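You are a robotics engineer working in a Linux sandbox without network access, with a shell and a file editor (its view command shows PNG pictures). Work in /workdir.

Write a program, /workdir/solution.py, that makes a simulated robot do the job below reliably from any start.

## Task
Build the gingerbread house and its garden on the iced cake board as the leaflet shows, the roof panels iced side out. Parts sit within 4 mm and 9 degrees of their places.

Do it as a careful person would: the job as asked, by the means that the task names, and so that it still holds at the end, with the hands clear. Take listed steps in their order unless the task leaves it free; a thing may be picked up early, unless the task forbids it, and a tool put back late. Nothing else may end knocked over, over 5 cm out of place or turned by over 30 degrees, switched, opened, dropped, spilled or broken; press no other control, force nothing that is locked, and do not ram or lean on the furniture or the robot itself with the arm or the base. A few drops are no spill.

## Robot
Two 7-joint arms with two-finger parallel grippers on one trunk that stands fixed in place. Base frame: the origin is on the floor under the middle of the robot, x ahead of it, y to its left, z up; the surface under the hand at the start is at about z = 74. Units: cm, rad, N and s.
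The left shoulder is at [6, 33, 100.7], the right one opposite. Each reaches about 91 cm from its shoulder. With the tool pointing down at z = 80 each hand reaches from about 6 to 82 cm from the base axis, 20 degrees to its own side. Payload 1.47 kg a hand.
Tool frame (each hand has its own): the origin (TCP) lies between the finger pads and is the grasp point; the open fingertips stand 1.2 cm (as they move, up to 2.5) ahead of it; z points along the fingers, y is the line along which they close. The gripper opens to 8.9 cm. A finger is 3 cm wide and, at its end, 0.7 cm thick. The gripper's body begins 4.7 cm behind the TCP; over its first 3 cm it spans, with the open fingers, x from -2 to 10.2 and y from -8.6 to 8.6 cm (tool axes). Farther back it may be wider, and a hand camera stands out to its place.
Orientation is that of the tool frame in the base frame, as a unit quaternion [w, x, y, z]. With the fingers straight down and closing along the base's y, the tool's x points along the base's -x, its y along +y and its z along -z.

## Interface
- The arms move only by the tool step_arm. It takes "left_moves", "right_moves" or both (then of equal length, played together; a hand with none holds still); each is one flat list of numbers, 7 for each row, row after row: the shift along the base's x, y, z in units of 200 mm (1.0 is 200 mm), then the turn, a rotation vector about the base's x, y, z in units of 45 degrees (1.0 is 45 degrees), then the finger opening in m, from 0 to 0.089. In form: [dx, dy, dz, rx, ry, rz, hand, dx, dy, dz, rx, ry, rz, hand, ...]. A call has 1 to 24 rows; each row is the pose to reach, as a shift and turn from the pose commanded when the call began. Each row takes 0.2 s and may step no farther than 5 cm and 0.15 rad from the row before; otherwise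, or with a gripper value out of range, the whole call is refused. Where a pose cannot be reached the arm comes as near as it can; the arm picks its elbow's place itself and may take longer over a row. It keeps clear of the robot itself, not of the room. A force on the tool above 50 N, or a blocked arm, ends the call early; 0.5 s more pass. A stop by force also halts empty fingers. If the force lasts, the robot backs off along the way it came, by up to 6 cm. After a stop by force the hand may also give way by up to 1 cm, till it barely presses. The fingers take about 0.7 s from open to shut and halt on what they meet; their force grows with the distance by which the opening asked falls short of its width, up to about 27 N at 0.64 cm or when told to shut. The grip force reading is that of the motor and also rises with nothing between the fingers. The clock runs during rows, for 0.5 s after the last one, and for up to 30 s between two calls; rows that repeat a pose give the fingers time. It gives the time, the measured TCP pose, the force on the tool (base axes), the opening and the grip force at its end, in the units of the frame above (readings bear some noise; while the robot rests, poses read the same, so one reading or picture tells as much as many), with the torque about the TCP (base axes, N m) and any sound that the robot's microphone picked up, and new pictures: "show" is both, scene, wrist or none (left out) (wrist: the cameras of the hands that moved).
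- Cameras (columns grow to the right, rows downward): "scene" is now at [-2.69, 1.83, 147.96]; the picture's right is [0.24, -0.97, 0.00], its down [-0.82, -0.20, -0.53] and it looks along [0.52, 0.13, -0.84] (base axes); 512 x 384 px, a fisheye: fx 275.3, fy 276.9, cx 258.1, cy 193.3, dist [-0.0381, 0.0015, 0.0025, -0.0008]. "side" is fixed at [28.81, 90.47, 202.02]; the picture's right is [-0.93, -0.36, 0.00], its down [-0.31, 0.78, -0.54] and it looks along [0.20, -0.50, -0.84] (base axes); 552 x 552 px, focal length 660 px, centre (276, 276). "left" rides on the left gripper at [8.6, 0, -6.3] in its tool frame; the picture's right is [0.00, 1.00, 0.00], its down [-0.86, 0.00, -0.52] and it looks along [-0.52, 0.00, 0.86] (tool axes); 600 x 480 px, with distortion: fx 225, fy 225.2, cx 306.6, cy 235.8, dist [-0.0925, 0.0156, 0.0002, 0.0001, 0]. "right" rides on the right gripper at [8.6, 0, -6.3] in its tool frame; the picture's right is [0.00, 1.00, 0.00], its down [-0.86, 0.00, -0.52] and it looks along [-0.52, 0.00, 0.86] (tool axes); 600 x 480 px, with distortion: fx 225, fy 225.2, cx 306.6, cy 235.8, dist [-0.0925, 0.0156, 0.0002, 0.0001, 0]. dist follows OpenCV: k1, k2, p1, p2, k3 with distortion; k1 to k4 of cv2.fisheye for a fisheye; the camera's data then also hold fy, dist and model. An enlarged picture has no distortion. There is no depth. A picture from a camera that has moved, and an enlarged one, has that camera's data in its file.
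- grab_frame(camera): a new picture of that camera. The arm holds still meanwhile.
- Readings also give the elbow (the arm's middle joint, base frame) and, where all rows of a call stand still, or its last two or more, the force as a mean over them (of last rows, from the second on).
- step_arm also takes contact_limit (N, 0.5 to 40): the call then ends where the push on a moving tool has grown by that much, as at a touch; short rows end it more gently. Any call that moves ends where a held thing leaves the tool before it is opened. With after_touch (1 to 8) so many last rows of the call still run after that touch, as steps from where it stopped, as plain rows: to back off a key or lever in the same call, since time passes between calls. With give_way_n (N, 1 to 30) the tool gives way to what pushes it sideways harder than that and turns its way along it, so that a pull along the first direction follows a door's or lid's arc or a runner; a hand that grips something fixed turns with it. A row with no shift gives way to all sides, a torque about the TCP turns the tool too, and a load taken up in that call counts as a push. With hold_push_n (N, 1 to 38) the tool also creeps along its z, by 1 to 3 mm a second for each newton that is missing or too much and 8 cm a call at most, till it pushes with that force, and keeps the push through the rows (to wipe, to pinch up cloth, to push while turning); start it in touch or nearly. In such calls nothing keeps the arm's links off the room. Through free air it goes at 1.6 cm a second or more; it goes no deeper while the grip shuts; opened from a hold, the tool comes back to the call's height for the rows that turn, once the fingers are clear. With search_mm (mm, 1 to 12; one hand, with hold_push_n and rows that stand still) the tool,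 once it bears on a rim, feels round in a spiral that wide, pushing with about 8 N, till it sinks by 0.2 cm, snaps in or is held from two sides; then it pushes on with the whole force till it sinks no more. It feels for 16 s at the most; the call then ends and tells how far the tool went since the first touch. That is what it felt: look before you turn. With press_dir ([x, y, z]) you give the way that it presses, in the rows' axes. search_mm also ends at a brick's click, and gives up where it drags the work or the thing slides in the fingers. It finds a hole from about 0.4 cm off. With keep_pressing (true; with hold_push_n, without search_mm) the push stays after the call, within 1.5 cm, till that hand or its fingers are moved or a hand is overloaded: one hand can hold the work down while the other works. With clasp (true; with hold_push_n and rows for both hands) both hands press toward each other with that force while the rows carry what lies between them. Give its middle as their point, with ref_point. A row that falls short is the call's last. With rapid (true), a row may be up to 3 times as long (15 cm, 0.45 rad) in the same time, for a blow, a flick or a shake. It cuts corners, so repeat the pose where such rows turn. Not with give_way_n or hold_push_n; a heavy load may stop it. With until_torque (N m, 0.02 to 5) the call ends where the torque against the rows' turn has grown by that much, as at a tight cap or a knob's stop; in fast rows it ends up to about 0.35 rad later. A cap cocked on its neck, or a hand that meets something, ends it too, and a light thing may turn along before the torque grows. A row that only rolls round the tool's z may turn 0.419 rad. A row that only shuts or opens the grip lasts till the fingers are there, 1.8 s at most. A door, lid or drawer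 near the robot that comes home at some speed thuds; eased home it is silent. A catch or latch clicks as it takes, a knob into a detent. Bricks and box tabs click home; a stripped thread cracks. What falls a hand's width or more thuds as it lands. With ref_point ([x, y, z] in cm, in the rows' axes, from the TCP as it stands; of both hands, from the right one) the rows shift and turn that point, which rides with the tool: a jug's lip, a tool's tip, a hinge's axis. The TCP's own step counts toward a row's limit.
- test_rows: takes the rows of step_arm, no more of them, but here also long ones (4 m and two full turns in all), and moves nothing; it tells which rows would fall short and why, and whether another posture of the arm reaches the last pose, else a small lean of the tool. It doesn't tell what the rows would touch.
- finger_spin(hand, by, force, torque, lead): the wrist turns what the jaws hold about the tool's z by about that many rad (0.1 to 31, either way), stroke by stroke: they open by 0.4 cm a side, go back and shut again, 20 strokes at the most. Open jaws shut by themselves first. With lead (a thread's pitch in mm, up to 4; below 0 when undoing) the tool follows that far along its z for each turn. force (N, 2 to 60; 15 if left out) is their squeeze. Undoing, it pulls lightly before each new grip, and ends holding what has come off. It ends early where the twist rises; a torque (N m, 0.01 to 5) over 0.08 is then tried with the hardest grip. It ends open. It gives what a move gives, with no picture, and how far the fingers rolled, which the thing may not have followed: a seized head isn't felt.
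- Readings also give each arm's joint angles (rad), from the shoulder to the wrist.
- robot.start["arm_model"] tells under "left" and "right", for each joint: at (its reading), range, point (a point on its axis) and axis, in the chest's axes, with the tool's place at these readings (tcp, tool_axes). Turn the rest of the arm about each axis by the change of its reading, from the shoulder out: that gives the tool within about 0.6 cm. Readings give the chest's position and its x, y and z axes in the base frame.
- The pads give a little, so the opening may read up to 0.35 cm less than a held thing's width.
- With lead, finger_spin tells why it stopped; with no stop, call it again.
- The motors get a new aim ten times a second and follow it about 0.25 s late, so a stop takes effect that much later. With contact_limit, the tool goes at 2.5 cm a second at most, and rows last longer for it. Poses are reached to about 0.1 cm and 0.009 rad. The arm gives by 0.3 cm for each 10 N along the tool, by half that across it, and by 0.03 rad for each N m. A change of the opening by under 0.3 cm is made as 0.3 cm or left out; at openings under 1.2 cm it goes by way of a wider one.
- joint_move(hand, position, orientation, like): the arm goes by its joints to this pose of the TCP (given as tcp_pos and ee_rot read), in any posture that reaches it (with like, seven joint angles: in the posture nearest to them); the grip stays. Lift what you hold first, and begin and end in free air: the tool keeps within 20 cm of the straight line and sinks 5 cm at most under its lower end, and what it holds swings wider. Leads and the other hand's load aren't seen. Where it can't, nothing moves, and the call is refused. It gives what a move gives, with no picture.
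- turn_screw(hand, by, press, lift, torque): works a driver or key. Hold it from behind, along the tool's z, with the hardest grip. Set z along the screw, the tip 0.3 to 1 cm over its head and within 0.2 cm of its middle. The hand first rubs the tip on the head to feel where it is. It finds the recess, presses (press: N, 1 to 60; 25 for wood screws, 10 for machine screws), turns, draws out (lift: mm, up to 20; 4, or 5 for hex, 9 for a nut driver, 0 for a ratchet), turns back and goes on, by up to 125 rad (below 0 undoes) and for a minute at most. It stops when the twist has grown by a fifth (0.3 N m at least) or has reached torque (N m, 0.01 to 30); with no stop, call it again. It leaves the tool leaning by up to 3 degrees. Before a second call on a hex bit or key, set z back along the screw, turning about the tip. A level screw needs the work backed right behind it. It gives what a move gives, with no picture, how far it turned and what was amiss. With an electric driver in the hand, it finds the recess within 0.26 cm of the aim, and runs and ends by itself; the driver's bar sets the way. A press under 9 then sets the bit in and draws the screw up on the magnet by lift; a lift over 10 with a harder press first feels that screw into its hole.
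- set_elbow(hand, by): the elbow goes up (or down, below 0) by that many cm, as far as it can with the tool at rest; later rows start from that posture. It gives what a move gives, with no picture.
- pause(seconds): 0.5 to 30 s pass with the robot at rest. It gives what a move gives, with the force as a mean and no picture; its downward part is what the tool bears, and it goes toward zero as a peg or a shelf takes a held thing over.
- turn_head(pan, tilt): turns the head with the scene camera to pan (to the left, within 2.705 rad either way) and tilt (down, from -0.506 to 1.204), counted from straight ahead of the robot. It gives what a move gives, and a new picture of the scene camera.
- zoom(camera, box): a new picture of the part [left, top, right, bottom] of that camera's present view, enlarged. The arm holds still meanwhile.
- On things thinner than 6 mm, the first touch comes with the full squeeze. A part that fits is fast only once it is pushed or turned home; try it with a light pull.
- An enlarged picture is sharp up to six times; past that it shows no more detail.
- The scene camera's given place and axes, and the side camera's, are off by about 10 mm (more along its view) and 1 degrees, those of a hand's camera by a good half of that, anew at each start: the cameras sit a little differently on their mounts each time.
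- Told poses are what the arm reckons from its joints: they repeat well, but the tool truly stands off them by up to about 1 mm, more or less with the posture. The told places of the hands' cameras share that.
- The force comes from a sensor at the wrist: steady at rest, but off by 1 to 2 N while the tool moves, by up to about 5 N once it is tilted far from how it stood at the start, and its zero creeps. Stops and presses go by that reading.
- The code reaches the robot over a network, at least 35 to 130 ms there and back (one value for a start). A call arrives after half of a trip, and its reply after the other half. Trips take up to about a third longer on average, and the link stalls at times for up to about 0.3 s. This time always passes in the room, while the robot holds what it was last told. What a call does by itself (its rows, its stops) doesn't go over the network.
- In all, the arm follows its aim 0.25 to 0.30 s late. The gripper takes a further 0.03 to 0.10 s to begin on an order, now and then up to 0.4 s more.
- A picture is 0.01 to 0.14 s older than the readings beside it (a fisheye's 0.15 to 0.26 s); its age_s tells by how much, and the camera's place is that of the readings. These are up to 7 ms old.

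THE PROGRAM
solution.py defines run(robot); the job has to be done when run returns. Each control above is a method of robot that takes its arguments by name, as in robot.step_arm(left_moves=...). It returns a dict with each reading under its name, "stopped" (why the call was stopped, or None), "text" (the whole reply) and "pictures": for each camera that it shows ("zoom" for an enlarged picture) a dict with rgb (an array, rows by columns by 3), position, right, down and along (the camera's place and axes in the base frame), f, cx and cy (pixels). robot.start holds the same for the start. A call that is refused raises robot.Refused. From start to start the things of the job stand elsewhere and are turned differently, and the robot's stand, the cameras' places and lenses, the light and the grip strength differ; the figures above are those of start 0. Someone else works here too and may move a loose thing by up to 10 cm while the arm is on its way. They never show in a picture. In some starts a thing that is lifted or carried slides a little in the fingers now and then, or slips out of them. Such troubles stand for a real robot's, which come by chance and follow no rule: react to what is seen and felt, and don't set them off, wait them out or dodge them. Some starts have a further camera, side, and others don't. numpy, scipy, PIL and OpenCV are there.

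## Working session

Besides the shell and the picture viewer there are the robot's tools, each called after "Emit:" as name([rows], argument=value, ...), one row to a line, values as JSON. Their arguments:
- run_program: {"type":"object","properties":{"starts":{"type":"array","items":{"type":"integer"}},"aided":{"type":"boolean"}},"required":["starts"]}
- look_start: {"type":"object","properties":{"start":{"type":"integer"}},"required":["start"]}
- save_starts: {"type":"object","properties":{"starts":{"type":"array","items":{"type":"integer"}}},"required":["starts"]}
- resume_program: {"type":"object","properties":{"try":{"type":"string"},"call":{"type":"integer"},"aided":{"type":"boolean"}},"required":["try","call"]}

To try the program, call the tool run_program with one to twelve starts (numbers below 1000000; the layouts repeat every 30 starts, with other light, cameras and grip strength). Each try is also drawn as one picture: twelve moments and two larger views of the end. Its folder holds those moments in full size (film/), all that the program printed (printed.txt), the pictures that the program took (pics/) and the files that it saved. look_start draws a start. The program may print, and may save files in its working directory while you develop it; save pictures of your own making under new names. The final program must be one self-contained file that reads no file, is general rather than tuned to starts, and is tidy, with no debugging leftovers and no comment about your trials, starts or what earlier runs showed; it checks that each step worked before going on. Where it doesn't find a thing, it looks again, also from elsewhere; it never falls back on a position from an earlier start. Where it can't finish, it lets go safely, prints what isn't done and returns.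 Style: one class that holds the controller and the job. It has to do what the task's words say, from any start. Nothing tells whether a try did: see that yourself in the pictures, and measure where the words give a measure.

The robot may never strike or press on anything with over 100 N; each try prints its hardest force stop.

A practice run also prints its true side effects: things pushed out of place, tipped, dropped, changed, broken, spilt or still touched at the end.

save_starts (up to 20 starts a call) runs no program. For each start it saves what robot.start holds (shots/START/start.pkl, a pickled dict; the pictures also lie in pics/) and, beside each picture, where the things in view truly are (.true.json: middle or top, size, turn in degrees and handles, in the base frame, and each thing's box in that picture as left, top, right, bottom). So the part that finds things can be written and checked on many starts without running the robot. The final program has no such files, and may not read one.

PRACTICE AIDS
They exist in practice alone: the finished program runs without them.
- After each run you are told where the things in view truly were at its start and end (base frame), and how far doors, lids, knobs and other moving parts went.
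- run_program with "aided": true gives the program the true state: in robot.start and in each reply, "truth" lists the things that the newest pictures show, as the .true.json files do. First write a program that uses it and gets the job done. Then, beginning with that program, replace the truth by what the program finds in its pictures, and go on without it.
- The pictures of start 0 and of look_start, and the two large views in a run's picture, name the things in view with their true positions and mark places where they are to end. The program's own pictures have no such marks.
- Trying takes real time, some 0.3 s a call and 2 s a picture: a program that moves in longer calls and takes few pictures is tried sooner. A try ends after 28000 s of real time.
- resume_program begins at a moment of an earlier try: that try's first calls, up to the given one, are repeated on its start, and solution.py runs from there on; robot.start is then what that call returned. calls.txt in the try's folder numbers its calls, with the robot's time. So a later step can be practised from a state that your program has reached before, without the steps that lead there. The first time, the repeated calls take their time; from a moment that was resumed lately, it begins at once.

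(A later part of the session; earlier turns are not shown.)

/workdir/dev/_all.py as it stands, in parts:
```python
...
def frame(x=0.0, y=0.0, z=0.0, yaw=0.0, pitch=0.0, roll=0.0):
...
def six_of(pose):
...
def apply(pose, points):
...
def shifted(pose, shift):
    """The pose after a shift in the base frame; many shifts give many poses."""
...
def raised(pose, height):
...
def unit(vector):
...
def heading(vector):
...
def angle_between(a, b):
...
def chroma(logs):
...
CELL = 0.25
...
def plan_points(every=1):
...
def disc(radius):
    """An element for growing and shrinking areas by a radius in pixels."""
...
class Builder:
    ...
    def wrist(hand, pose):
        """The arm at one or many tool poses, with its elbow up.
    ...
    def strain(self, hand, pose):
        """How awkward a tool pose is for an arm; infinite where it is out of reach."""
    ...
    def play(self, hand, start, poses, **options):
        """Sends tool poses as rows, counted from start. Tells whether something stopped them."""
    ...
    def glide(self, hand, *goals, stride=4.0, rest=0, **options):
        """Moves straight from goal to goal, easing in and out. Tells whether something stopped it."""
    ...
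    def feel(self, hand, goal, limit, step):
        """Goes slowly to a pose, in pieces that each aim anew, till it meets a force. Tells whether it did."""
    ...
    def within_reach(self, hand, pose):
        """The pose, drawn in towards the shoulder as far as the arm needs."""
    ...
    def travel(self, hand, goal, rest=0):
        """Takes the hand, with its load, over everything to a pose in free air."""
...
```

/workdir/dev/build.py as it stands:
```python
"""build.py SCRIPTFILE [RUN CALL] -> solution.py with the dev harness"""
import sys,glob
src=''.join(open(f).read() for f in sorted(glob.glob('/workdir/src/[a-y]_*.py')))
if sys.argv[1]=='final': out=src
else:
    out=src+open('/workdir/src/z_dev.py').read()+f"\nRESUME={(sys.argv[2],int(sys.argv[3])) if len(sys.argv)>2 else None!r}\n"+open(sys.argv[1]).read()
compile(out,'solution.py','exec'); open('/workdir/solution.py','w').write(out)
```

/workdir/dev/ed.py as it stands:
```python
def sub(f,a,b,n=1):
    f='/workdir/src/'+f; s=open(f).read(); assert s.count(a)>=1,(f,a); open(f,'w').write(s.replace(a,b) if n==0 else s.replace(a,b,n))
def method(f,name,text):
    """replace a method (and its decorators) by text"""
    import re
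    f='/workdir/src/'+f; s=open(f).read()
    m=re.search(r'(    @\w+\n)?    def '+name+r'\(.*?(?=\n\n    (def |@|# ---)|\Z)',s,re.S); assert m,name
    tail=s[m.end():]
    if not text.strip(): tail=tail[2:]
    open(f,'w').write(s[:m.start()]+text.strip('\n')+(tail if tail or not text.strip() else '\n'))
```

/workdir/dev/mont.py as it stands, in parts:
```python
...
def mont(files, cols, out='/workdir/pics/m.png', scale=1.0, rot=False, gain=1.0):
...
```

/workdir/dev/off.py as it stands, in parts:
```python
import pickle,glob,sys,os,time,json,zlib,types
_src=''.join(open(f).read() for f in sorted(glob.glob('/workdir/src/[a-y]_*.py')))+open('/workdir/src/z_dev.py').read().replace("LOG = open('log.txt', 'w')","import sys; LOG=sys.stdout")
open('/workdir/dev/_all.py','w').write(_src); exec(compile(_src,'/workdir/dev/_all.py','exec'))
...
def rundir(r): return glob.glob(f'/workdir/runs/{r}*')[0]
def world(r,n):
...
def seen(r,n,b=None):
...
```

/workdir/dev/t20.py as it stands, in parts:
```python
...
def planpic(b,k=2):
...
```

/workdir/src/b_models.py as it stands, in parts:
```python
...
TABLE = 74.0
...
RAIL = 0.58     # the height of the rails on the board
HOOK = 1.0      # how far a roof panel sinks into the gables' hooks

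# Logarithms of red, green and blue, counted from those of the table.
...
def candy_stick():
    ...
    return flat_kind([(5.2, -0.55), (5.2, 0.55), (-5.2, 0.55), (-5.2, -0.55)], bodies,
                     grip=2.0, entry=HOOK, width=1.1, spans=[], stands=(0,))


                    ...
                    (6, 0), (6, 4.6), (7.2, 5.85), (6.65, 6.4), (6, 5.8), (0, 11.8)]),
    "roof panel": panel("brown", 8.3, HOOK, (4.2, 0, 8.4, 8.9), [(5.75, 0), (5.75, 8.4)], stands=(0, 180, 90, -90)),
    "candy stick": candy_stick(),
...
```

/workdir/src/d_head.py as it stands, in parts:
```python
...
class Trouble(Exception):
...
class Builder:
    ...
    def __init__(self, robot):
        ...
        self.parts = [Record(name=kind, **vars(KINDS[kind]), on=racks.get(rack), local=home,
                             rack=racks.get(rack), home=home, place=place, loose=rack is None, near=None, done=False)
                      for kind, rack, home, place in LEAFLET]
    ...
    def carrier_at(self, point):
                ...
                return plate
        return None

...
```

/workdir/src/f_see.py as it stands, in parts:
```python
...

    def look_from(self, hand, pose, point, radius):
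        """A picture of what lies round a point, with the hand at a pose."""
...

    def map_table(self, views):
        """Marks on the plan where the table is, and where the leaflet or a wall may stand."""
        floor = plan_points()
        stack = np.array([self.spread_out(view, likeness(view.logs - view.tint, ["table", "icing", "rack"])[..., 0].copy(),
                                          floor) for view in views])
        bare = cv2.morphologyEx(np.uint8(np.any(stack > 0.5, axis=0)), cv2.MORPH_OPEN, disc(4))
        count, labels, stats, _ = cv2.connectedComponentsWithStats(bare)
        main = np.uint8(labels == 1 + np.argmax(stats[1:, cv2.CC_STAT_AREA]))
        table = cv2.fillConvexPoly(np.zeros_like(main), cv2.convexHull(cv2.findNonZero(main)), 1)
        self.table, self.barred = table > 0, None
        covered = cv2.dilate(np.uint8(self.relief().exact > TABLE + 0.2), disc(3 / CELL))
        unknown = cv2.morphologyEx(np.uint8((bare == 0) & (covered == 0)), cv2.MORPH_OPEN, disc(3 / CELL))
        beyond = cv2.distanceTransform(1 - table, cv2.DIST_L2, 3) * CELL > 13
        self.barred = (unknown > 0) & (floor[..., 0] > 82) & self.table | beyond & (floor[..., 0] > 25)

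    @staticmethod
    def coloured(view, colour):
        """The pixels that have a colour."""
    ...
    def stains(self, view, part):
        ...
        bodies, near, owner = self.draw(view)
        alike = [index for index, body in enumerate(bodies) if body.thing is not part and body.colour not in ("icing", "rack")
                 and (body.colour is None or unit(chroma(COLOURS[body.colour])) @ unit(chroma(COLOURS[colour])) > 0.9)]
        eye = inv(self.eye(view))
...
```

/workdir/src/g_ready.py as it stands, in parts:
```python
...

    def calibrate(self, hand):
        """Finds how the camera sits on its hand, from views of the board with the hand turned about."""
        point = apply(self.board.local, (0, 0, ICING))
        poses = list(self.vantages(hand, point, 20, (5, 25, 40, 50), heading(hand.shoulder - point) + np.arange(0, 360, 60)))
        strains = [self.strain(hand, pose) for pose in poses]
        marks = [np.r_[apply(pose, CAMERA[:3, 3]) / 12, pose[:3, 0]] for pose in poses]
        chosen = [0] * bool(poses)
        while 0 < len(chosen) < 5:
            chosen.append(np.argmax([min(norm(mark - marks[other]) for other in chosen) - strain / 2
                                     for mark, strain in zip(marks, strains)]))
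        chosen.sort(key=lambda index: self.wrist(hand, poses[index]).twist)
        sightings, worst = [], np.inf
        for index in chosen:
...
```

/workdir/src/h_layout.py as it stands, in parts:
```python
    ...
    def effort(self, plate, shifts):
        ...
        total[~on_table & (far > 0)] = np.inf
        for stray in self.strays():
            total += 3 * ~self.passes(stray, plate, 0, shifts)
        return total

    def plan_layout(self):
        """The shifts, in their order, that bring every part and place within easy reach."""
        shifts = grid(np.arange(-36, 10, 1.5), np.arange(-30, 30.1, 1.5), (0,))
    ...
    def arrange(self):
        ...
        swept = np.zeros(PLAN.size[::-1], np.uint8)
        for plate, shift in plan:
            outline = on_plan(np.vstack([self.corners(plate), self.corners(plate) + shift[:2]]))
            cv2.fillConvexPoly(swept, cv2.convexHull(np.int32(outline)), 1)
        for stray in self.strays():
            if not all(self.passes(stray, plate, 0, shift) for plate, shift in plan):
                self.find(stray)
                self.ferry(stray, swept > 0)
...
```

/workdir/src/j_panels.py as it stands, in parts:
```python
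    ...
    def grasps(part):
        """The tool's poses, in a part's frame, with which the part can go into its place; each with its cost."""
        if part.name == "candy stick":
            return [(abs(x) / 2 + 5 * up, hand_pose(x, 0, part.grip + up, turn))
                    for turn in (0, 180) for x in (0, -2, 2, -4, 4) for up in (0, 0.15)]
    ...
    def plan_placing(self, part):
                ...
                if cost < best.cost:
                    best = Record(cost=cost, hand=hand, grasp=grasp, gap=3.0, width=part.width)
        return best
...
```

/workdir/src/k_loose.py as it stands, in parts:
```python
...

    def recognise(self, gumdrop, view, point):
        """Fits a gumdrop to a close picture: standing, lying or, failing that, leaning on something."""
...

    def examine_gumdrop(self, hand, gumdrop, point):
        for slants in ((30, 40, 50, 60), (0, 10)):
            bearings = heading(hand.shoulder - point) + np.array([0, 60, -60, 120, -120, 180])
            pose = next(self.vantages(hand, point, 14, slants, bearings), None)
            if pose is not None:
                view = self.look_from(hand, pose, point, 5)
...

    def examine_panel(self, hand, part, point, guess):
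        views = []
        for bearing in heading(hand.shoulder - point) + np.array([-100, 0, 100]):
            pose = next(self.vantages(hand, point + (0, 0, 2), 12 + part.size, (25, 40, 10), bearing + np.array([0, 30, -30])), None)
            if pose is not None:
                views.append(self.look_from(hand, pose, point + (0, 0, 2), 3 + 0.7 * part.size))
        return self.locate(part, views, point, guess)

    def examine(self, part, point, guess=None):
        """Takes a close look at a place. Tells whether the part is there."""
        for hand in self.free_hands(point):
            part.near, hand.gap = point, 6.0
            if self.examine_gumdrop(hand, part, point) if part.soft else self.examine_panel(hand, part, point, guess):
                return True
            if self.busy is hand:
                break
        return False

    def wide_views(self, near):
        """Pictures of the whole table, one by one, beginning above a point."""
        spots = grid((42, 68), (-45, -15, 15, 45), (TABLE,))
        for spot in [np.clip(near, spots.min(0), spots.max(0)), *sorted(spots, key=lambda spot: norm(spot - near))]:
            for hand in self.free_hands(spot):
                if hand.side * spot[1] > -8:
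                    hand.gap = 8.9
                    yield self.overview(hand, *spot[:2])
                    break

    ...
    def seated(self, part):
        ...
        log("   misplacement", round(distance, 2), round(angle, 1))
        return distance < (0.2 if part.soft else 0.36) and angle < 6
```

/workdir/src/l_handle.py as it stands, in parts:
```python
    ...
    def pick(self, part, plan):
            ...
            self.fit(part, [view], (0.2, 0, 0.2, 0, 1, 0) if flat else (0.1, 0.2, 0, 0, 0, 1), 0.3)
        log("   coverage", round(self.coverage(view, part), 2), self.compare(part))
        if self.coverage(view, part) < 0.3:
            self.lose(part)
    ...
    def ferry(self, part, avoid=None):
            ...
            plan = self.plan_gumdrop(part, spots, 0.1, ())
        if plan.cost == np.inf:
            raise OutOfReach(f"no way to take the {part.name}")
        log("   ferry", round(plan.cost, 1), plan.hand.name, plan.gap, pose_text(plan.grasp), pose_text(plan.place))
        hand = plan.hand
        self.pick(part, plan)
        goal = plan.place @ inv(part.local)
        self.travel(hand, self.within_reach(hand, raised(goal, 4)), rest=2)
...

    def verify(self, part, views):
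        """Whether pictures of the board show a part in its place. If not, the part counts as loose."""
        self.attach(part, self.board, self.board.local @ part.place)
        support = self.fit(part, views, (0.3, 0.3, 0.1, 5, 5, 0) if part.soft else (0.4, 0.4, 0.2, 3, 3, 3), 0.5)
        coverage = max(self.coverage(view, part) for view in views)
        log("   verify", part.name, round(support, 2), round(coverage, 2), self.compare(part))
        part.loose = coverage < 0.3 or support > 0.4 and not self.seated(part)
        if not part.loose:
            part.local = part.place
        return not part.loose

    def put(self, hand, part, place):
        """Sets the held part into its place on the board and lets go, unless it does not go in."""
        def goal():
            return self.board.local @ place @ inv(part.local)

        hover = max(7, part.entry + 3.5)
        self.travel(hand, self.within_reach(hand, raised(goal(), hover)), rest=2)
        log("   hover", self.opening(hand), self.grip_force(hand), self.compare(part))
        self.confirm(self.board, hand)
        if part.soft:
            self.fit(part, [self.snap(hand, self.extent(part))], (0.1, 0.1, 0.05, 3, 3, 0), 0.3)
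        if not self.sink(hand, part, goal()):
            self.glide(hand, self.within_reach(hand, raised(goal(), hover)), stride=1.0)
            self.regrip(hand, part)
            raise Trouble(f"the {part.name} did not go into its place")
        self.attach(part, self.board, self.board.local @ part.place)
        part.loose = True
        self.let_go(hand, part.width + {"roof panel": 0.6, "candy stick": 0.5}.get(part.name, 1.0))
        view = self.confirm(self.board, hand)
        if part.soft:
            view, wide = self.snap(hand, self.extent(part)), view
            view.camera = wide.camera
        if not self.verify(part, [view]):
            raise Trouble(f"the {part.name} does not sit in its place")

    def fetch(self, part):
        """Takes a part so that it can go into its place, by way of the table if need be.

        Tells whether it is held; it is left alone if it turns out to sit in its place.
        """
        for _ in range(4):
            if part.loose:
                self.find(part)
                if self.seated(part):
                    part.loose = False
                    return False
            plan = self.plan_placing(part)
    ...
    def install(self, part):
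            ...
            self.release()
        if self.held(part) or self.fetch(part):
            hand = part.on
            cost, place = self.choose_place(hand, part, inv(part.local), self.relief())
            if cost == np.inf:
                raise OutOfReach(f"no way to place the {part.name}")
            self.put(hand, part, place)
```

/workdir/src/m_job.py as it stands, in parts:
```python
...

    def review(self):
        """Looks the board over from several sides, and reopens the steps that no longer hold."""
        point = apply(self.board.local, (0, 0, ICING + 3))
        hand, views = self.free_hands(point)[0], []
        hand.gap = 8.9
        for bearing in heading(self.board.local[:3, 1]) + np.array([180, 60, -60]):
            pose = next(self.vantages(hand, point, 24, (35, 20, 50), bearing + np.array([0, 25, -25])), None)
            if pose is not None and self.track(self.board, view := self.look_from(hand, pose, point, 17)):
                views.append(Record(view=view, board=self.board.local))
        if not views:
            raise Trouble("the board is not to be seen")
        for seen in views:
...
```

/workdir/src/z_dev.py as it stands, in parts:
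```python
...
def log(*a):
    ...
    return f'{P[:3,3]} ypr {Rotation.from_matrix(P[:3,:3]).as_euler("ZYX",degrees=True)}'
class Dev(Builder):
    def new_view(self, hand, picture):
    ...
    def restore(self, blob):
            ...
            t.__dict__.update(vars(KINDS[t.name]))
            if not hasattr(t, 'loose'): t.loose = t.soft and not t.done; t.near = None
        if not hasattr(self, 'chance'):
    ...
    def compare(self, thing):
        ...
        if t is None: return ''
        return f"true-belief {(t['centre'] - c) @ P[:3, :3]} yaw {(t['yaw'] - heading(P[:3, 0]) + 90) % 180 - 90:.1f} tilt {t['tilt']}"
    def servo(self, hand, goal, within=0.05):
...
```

```bash
cd /workdir/runs/025_start39; ls | grep -v -E '^(v|c)[0-9]{4}' | head; ls pics | tail -4; ls film | tail -5; tail -c 1500 printed.txt; ls /workdir/dev
```

```text
calls.txt
film
film.png
leaflet.png
log.txt
pics
printed.txt
solution.py
772_zoom.json
772_zoom.png
774_zoom.json
774_zoom.png
07_850s.png
08_994s.png
09_1170s.png
10_1445s.png
11_1623s.png
Gave up: the candy stick is not to be found.
Not done: candy stick.
_all.py
base.py
board.pkl
build.py
cal0.py
ed.py
eng.py
fit0.pkl
fit1.pkl
fit2.pkl
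fit3.pkl
fit4.pkl
fit5.pkl
fit6.pkl
fit7.pkl
fit8.pkl
fit9.pkl
fitboard.py
geo.py
he0.pkl
mont.py
off.py
outl.py
p1.py
p2.py
p3.py
p4.py
p5.py
p6.py
p7.py
p8.py
s1.py
s2.py
s3.py
s4.py
s5.py
show.py
src_bak1
t1.py
t10.py
t11.py
t12.py
t13.py
t14.py
t15.py
t2.py
t20.py
t21.py
t22.py
t3.py
t4.py
t5.py
t6.py
t7.py
t8.py
t9.py
top.py
w0.pkl
w1.pkl
w2.pkl
w3.pkl
w4.pkl
w5.pkl
w6.pkl
w7.pkl
w8.pkl
w9.pkl
```

```bash
cd /workdir/dev; rm -rf src_bak2; cp -r ../src src_bak2; cat > e1.py <<'EOF'
from ed import *
method('f_see.py','map_table','''
    def map_table(self, views):
        """Marks on the plan where the table is, and where the leaflet or a wall may stand."""
        floor = plan_points()
        blueness = np.fmax.reduce([self.spread_out(view, (view.logs - view.tint) @ np.float32([-1, 0, 1]), floor)
                                   for view in views])
        bare = cv2.morphologyEx(np.uint8(blueness > -0.18), cv2.MORPH_OPEN, disc(4))
        _, labels, stats, _ = cv2.connectedComponentsWithStats(bare)
        sure = np.uint8((labels == 1 + np.argmax(stats[1:, cv2.CC_STAT_AREA])) & (blueness > -0.1))
        hull = cv2.convexHull(cv2.findNonZero(cv2.morphologyEx(sure, cv2.MORPH_OPEN, disc(2.5 / CELL))))
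        self.table, self.barred = cv2.fillConvexPoly(np.zeros_like(sure), hull, 1) > 0, None
        covered = cv2.dilate(np.uint8(self.relief().exact > TABLE + 0.2), disc(3 / CELL))
        unknown = cv2.morphologyEx(np.uint8((bare == 0) & (covered == 0)), cv2.MORPH_OPEN, disc(3 / CELL))
        low, high = floor[self.table].min(0) - 13, floor[self.table].max(0) + 13
        beyond = np.any((floor < low) | (floor > high), axis=-1) & (floor[..., 0] > 25)
        self.barred = (unknown > 0) & (floor[..., 0] > 82) & self.table | beyond
''')
method('f_see.py','coverage','''
    def coverage(self, part, views):
        """The share of the pixels where a part should show that have its colour."""
        found = wanted = 20
        for view in views:
            bodies, _, owner = self.draw(view)
            mine = owner == next(index for index, body in enumerate(bodies) if body.thing is part)
            found, wanted = found + np.sum(self.coloured(view, part.bodies[0][1]) & mine), wanted + np.sum(mine)
        return found / wanted
''')
sub('f_see.py','''        alike = [index for index, body in enumerate(bodies) if body.thing is not part and body.colour not in ("icing", "rack")
                 and (body.colour is None or unit(chroma(COLOURS[body.colour])) @ unit(chroma(COLOURS[colour])) > 0.9)]''',
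'''        similar = [None] + [name for name, logs in COLOURS.items() if name not in ("icing", "rack")
                            and unit(chroma(logs)) @ unit(chroma(COLOURS[colour])) > (0.9 if part.soft else 0.92)]
        alike = [index for index, body in enumerate(bodies) if body.thing is not part and body.colour in similar]''')
sub('f_see.py','''    def look_from(self''','''    def all_round(self, hand, point, distance, slants, count, spin=0):
        """Some vantages that differ as much as the arm likes: in the camera's side, and with spin in its turn too."""
        poses = list(self.vantages(hand, point, distance, slants, heading(hand.shoulder - point) + np.arange(0, 360, 45)))
        if not poses:
            return []
        poses = np.array(poses)
        ways = (poses @ CAMERA)[:, :3, 3] - point
        marks = np.hstack([2 * unit(ways), spin * poses[:, :3, 0]])
        costs = self.strain(hand, poses) / 2 + norm(ways, axis=1) / 30 + np.arange(len(poses)) / len(poses) / 5
        chosen = [0]
        while len(chosen) < count:
            chosen.append(np.argmax(norm(marks[:, None] - marks[chosen], axis=-1).min(1) - costs))
        return sorted(poses[np.unique(chosen)], key=lambda pose: self.wrist(hand, pose).twist)

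    def circle(self, hand, point, radius, distance, slants, count):
        """Pictures of what lies round a point from several sides. Near the board they are tied to it."""
        views, boards = [], []
        for pose in self.all_round(hand, point, distance, slants, count):
            views.append(self.look_from(hand, pose, point, radius))
            if self.carrier_at(point) is self.board and self.track(self.board, wide := self.snap(hand)):
                views[-1].camera = wide.camera
            boards.append(self.board.local)
        for view, board in zip(views, boards):
            view.camera = self.board.local @ inv(board) @ view.camera
        return views

    def look_from(self''')
method('g_ready.py','calibrate','''
    def calibrate(self, hand):
        """Finds how the camera sits on its hand, from views of the board with the hand turned about."""
        point, sightings, worst = apply(self.board.local, (0, 0, ICING)), [], np.inf
        for pose in self.all_round(hand, point, 20, (5, 25, 40, 50), 5, spin=1):
            view = self.look_from(hand, pose, point, 15)
            if self.track(self.board, view):
                sightings.append((view.told, self.eye(view) @ self.board.local))
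                worst = self.reconcile(hand, sightings)
        if len(sightings) < 3 or worst > 8:
            raise Trouble(f"the {hand.name} camera's views of the board do not agree")
''')
sub('d_head.py','rack=racks.get(rack), home=home, place=place, loose=rack is None, near=None, done=False)','rack=racks.get(rack), home=home, place=place, near=None,\n                             loose=rack is None, stuck=False, done=False)')
sub('h_layout.py','total += 3 * ~self.passes','total += (30 if stray.stuck else 3) * ~self.passes')
sub('h_layout.py','''        for stray in self.strays():
            if not all(self.passes(stray, plate, 0, shift) for plate, shift in plan):
                self.find(stray)
                self.ferry(stray, swept > 0)
        for plate, shift in plan:
''','''        for plate, shift in plan:
            for stray in self.strays():
                if not (stray.stuck or self.passes(stray, plate, 0, shift)):
                    self.find(stray)
                    self.ferry(stray, swept > 0)
''')
sub('l_handle.py','''        if plan.cost == np.inf:
            raise OutOfReach(f"no way to take''','''        part.stuck = plan.cost == np.inf
        if part.stuck:
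            raise OutOfReach(f"no way to take''')
sub('j_panels.py','best = Record(cost=cost, hand=hand, grasp=grasp, gap=3.0, width=part.width)','best = Record(cost=cost, hand=hand, grasp=grasp, gap=3.0, width=part.width,\n                                  place=self.board.local @ place)')
sub('l_handle.py','''round(self.coverage(view, part), 2), self.compare(part))
        if self.coverage(view, part) < 0.3:''','''round(self.coverage(part, [view]), 2), self.compare(part))
        if self.coverage(part, [view]) < 0.3:''')
sub('b_models.py','''HOOK = 1.0      # how far a roof panel sinks into the gables' hooks
''','')
sub('b_models.py','entry=HOOK','entry=1.0')
sub('b_models.py','"brown", 8.3, HOOK,','"brown", 8.3, 2.8,')
method('l_handle.py','sink','''
    def sink(self, hand, part, goal, way):
        """Lowers the held part against a way into its place, feeling for it on a rim. Tells whether it may be let go."""
        def left_over():
            return (self.tool(hand) - goal)[:3, 3] @ way

        start, hooked = shifted(goal, (part.entry + 0.4) * way), part.name == "roof panel"
        touched = self.feel(hand, start, 5, 0.35)
        if not touched:
            self.servo(hand, start)
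            touched = self.feel(hand, shifted(goal, -(0.45 if hooked else 0.1) * way), 3 if part.soft else 7, 0.14)
        log("   sank", six_of(inv(goal) @ self.tool(hand)), round(left_over(), 2), self.state[hand.name + "_contact_force"], self.compare(part))
        if hooked:
            return touched and left_over() < part.entry
        if part.soft or part.name == "candy stick":
            return True
        if part.entry == RAIL and RAIL / 2 - 0.05 < left_over() < RAIL + 0.2:
            self.play(hand, np.eye(4), [np.eye(4)] * 4, hold_push_n=3, search_mm=5, press_dir=[0, 0, -1])
            log("   searched", six_of(inv(goal) @ self.tool(hand)), round(left_over(), 2), self.state[hand.name + "_contact_force"], self.compare(part))
        return left_over() < (0.28 if part.entry == RAIL else 1.0)

    def settle(self, hand, gumdrop, pose):
        """Goes back to a gumdrop whose edge has caught on its ring, and moves it the way that it leans."""
        goal = shifted(pose, 0.12 * unit(self.pose(gumdrop)[:3, 2] * (1, 1, 0)))
        self.glide(hand, pose @ frame(z=-3.5))
        self.feel(hand, pose, 3, 0.3)
        if self.squeeze(hand, gumdrop, gumdrop.width):
            self.servo(hand, raised(goal, 0.1), 0.03)
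            self.feel(hand, raised(goal, -0.1), 2, 0.07)
''')
method('l_handle.py','verify','''
    def verify(self, part, views):
        """Whether pictures of the board show a part in its place. If not, the part counts as loose."""
        self.attach(part, self.board, self.board.local @ part.place)
        hidden = sum(len(self.edge_marks(view, part, 0.1).points) for view in views) < 20
        support = self.fit(part, views, (0.3, 0.3, 0.1, 5, 5, 0) if part.soft else (0.4, 0.4, 0.2, 3, 3, 3), 0.5)
        log("   verify", part.name, round(support, 2), round(self.coverage(part, views), 2), hidden, self.compare(part))
        part.loose = self.coverage(part, views) < 0.3 or not (hidden or support > 0.45 and self.seated(part))
        if not part.loose:
            part.local = part.place
        return not part.loose
''')
method('l_handle.py','put','''
    def put(self, hand, part, place):
        """Sets the held part into its place on the board and lets go, unless it does not go in."""
        def goal():
            return self.board.local @ place @ inv(part.local)

        def hover():
            return self.within_reach(hand, raised(shifted(goal(), part.entry * way), max(3.5, 7 - part.entry)))

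        way = (self.board.local @ place)[:3, 2] if part.name == "roof panel" else np.array([0.0, 0.0, 1.0])
        self.travel(hand, hover(), rest=2)
        log("   hover", self.opening(hand), self.grip_force(hand), self.compare(part))
        self.confirm(self.board, hand)
        if part.soft:
            self.fit(part, [self.snap(hand, self.extent(part))], (0.1, 0.1, 0.05, 3, 3, 0), 0.3)
        if not self.sink(hand, part, goal(), way):
            self.glide(hand, shifted(self.tool(hand), 1.5 * way), hover(), stride=1.0)
            self.regrip(hand, part)
            raise Trouble(f"the {part.name} did not go into its place")
        self.attach(part, self.board, self.board.local @ part.place)
        part.loose = True
        for tries_left in (2, 1, 0):
            pose = self.tool(hand)
            self.let_go(hand, part.width + {"roof panel": 0.6, "candy stick": 0.5}.get(part.name, 1.0))
            view = self.confirm(self.board, hand)
            if part.soft:
                view, wide = self.snap(hand, self.extent(part)), view
                view.camera = wide.camera
            if self.verify(part, [view]):
                return
            if not (tries_left and part.soft and self.misplacement(part)[0] < 0.4 and self.coverage(part, [view]) > 0.85):
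                raise Trouble(f"the {part.name} does not sit in its place")
            self.settle(hand, part, pose)
''')
sub('l_handle.py','''        Tells whether it is held; it is left alone if it turns out to sit in its place.''','''        Gives the plan for it, or nothing if the part turns out to sit in its place.''')
sub('l_handle.py','''                    part.loose = False
                    return False''','''                    return None''')
sub('l_handle.py','''                self.pick(part, plan)
                return True''','''                self.pick(part, plan)
                return plan''')
sub('l_handle.py','''        if self.held(part) or self.fetch(part):
            hand = part.on
            cost, place = self.choose_place(hand, part, inv(part.local), self.relief())
            if cost == np.inf:
                raise OutOfReach(f"no way to place the {part.name}")
            self.put(hand, part, place)''','''        plan = None if self.held(part) else self.fetch(part)
        if self.held(part):
            cost, place = self.choose_place(part.on, part, inv(part.local), self.relief())
            if cost == np.inf and plan is None:
                raise OutOfReach(f"no way to place the {part.name}")
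            self.put(part.on, part, place if cost < np.inf else inv(self.board.local) @ plan.place)''')
method('k_loose.py','recognise','''
    def recognise(self, gumdrop, views, point):
        """Fits a gumdrop to close pictures: standing, lying or, failing that, leaning on something."""
        (standing, slack), *lying = self.rest_poses(point)
        leaning = (0.5, 0.5, 0.5, 25, 25, 0)
        results = []
        for pose, slack in [(standing, slack), (standing, leaning), *lying, *((pose, leaning) for pose, _ in lying)]:
            gumdrop.on, gumdrop.local = None, pose
            results.append((self.fit(gumdrop, views, slack, 0.45) - 0.08 * (slack is leaning), gumdrop.local))
            support, best = max(results, key=lambda result: result[0])
            if support > (0.9 if len(results) < 2 + len(lying) else 0.75):
                break
        self.attach(gumdrop, self.carrier_at(point), best)
        if support < 0.45:
            self.lose(gumdrop)
        return support >= 0.45
''')
method('k_loose.py','examine_gumdrop','''
    def examine_gumdrop(self, hand, gumdrop, point):
        views = self.circle(hand, point, 5, 14, (10, 30, 45, 60), 2)
        return any(self.recognise(gumdrop, views, seen) for view in views for seen in self.blobs(view, gumdrop)[:2])
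''')
method('k_loose.py','examine_panel','''
    def examine_panel(self, hand, part, point, guess):
        """Tries the poses in which a panel or the stick is likely to be, and then all others."""
        views = self.circle(hand, point + (0, 0, 2), 3 + 0.7 * part.size, 12 + part.size, (10, 25, 40, 55), 3)
        middle = part.cloud.mean(0)
        for pose in (guess, self.board.local @ part.place, part.rack.local @ part.home):
            if views and pose is not None and norm((apply(pose, middle) - point)[:2]) < 3:
                part.local = pose
                support = self.fit(part, views, (0.4, 0.4, 0.2, 3, 3, 3), 0.5)
                log("   expected", round(support, 2), round(self.coverage(part, views), 2))
                if support > 0.65 and self.coverage(part, views) > 0.5:
                    return self.note(part, part.local)
        part.local = None
        return self.locate(part, views, point, guess)

    def note(self, part, pose):
        """Takes a fitted pose for that of a panel or the stick, as far as the part can lie so."""
        middle = frame(*part.cloud.mean(0))
        if part.name == "candy stick":
            pose = frame(*pose[:3, 3], heading(pose[:3, 0]), -np.degrees(np.arcsin(pose[2, 0])))
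        elif part.name == "roof panel" and pose[2, 2] < 0:
            pose = pose @ middle @ frame(pitch=180) @ inv(middle)
        corners = apply(pose, part.bodies[0][0].verts)
        sunk = self.floor_at(corners[corners[:, 2].argmin()]) - corners[:, 2].min()
        self.attach(part, self.carrier_at(apply(pose, middle[:3, 3])), raised(pose, np.clip(sunk, 0, 0.5)))
        return True
''')
s=open('/workdir/src/k_loose.py').read()
a=s.index('        if part.name == "candy stick":\n            pose = frame(*pose[:3, 3]'); b=s.index('    def examine_panel')
s=s[:a]+'''        part.local = None
        return merit > 1.7 and self.note(part, pose)

'''+s[b:]
s=s.replace("angle < 6","angle < 5")
open('/workdir/src/k_loose.py','w').write(s)
method('m_job.py','review','''
    def review(self):
        """Looks the board over from several sides, and reopens the steps that no longer hold."""
        point = apply(self.board.local, (0, 0, ICING + 3))
        hand = self.free_hands(point)[0]
        hand.gap = 8.9
        self.inspect(self.board, hand)
        views = self.circle(hand, apply(self.board.local, (0, 0, ICING + 3)), 17, 24, (20, 35, 50), 3)
        for part in self.parts:
            part.done = part.done and self.verify(part, views)
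''')
sub('z_dev.py',"            if not hasattr(t, 'loose'): t.loose = t.soft and not t.done; t.near = None","            if not hasattr(t, 'stuck'): t.stuck = False")
sub('z_dev.py','''        return f"true-belief''','''        B = next((q for q in T if 'board' in q['name']), None); extra = ''
        if B is not None and hasattr(thing, 'place') and thing.on is self.board:
            yaw = heading(self.board.local[:3, 0]); yaw += (B['yaw'] - yaw + 90) % 180 - 90
            TB = frame(*B['centre'][:2], TABLE, yaw) @ shifted(np.eye(4), BOARD_OFF)
            extra = f" TRUE {apply(inv(TB), t['centre']) - apply(thing.place, (V.min(0) + V.max(0)) / 2)}"
        return extra + f" true-belief''')
sub('z_dev.py','class Dev(Builder):','BOARD_OFF = np.zeros(3)\nclass Dev(Builder):')
EOF
python e1.py; sed -n '/def locate/,/def examine_panel/p' ../src/k_loose.py | tail -16
cat > t23.py <<'EOF'
from t20 import *
ims=[]
for r in sorted(glob.glob('/workdir/runs/025*')):
    r=r.split('/')[-1]
    n0=sorted(int(f[-8:-4]) for f in glob.glob(rundir(r)+'/c*.pkl'))[0]
    b=world(r,n0)
    ns=sorted(int(f[-8:-4]) for f in glob.glob(rundir(r)+'/v*.pkl'))[:4]
    vs=[seen(r,n,b)[1] for n in ns]
    for v in vs: b.take_tint(v)
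    b.map_table(vs); ims.append(planpic(b))
    t=time.time(); pt=apply(b.board.local,(0,0,ICING))
    for h in b.hands:
        P=b.all_round(h,pt,20,(5,25,40,50),5,spin=1); print(r,h.name,[(int(heading((p@CAMERA)[:3,3]-pt)),int(angle_between((p@CAMERA)[:3,3]-pt,(0,0,1))),int(b.wrist(h,p).twist)) for p in P], round(time.time()-t,1))
mont(ims,4,scale=0.5)
EOF
python t23.py
```

```text
        starts = []
        for pose in poses:
            if len(starts) < 3 and all(angle_between(pose[:3, 2], other[:3, 2]) > 30 for other in starts):
                starts.append(pose)
        results = []
        for start in starts + [guess] * (guess is not None):
            part.local = start
            support = self.fit(part, views, (0.6, 0.6, 0.6, 8, 8, 8), 0.6)
            merit = self.agreement(part, clues, part.local[None])[0]
            log("   located", round(merit, 2), round(support, 2), pose_text(part.local))
            results.append((merit + support / 2, part.local))
        merit, pose = max(results, key=lambda result: result[0])
        part.local = None
        return merit > 1.7 and self.note(part, pose)

    def examine_panel(self, hand, part, point, guess):
025_start30 left [(67, 50, -113), (22, 50, -29), (22, 5, -17), (-67, 50, -4), (-112, 50, 91)] 1.6
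025_start30 right [(-133, 24, -105), (136, 50, -45), (-43, 50, 14), (-133, 4, 103), (-88, 50, 126)] 2.4
025_start31 left [(122, 50, -125), (32, 4, -16), (-102, 50, 13), (-147, 5, 115), (-147, 50, 125)] 1.2
025_start31 right [(174, 50, -106), (174, 25, -49), (-95, 4, 16), (-140, 25, 101), (-95, 50, 106)] 1.7
025_start33 left [(120, 50, -125), (30, 4, -16), (75, 50, -14), (-104, 50, 14), (-149, 50, 125)] 1.1
025_start33 right [(173, 50, -106), (-96, 40, -99), (173, 25, -49), (-141, 5, 34), (-96, 50, 106)] 1.7
025_start35 left [(62, 50, -113), (-27, 4, -38), (17, 50, -29), (-72, 50, -4), (-117, 50, 91)] 1.1
025_start35 right [(-89, 25, -100), (135, 50, -71), (45, 25, -34), (-44, 50, 12), (-89, 5, 116)] 2.2
025_start37 left [(121, 50, -123), (31, 4, -16), (-103, 50, 10), (-148, 4, 116), (-148, 50, 123)] 1.3
025_start37 right [(177, 50, -106), (-92, 39, -101), (132, 40, 10), (-92, 5, 51), (-92, 50, 128)] 2.0
025_start38 left [(111, 50, -124), (-23, 4, -36), (-113, 50, 12), (-158, 4, 115), (-158, 50, 124)] 1.2
025_start38 right [(-143, 25, -104), (126, 50, -46), (-53, 50, -18), (171, 5, 88), (-98, 50, 126)] 2.1
025_start39 left [(66, 50, -93), (-23, 4, -37), (-68, 40, 35), (-113, 50, 93), (-68, 5, 115)] 1.4
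025_start39 right [(-139, 25, -104), (130, 49, -46), (-49, 50, -20), (-139, 4, 102), (-94, 50, 126)] 2.4
025_start6 left [(106, 50, -126), (-28, 4, -35), (-118, 50, 15), (106, 25, 97), (-163, 50, 126)] 1.1
025_start6 right [(-149, 25, -104), (120, 50, -46), (-59, 50, -20), (-149, 5, 102), (-104, 50, 126)] 1.9
```

View /workdir/pics/m.png

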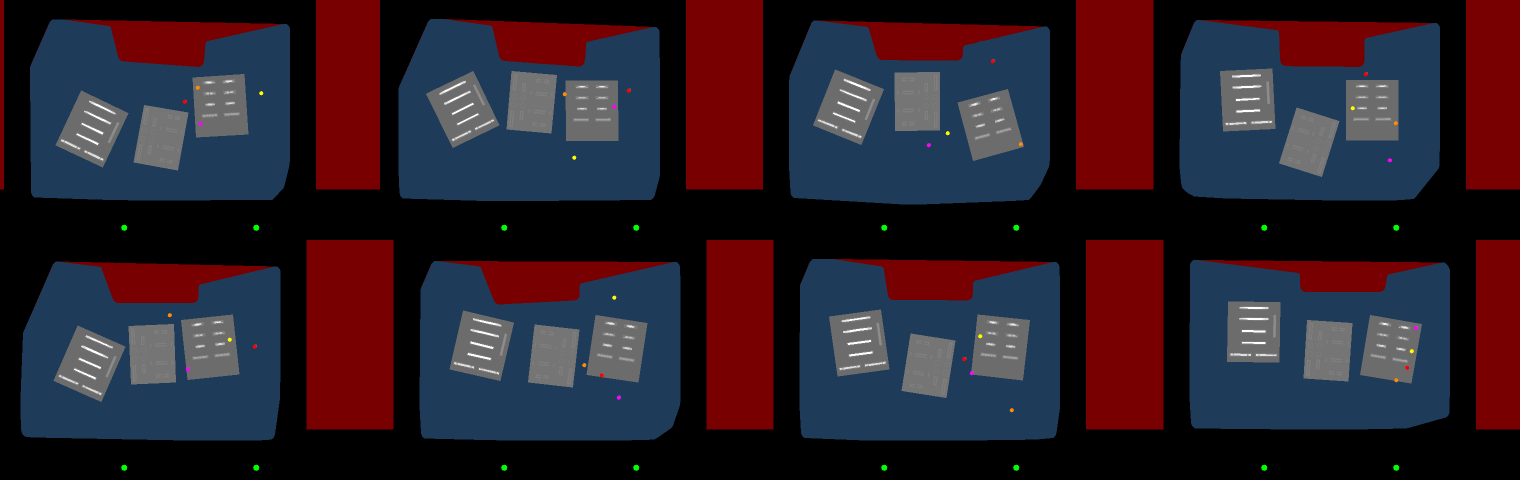

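```bash
cd /workdir/dev; cat > e2.py <<'EOF'
from ed import *
sub('m_job.py','''(20, 35, 50), 3)
''','''(20, 35, 50), 3)
        if not views:
            raise Trouble("the board is not to be seen")
''')
EOF
python e2.py; cat > s2.py <<'EOF'
def script(b):
    log('cwd', os.getcwd())
    b.run()
EOF
cd ..; python dev/build.py dev/s2.py
```

```text
(no output)
```

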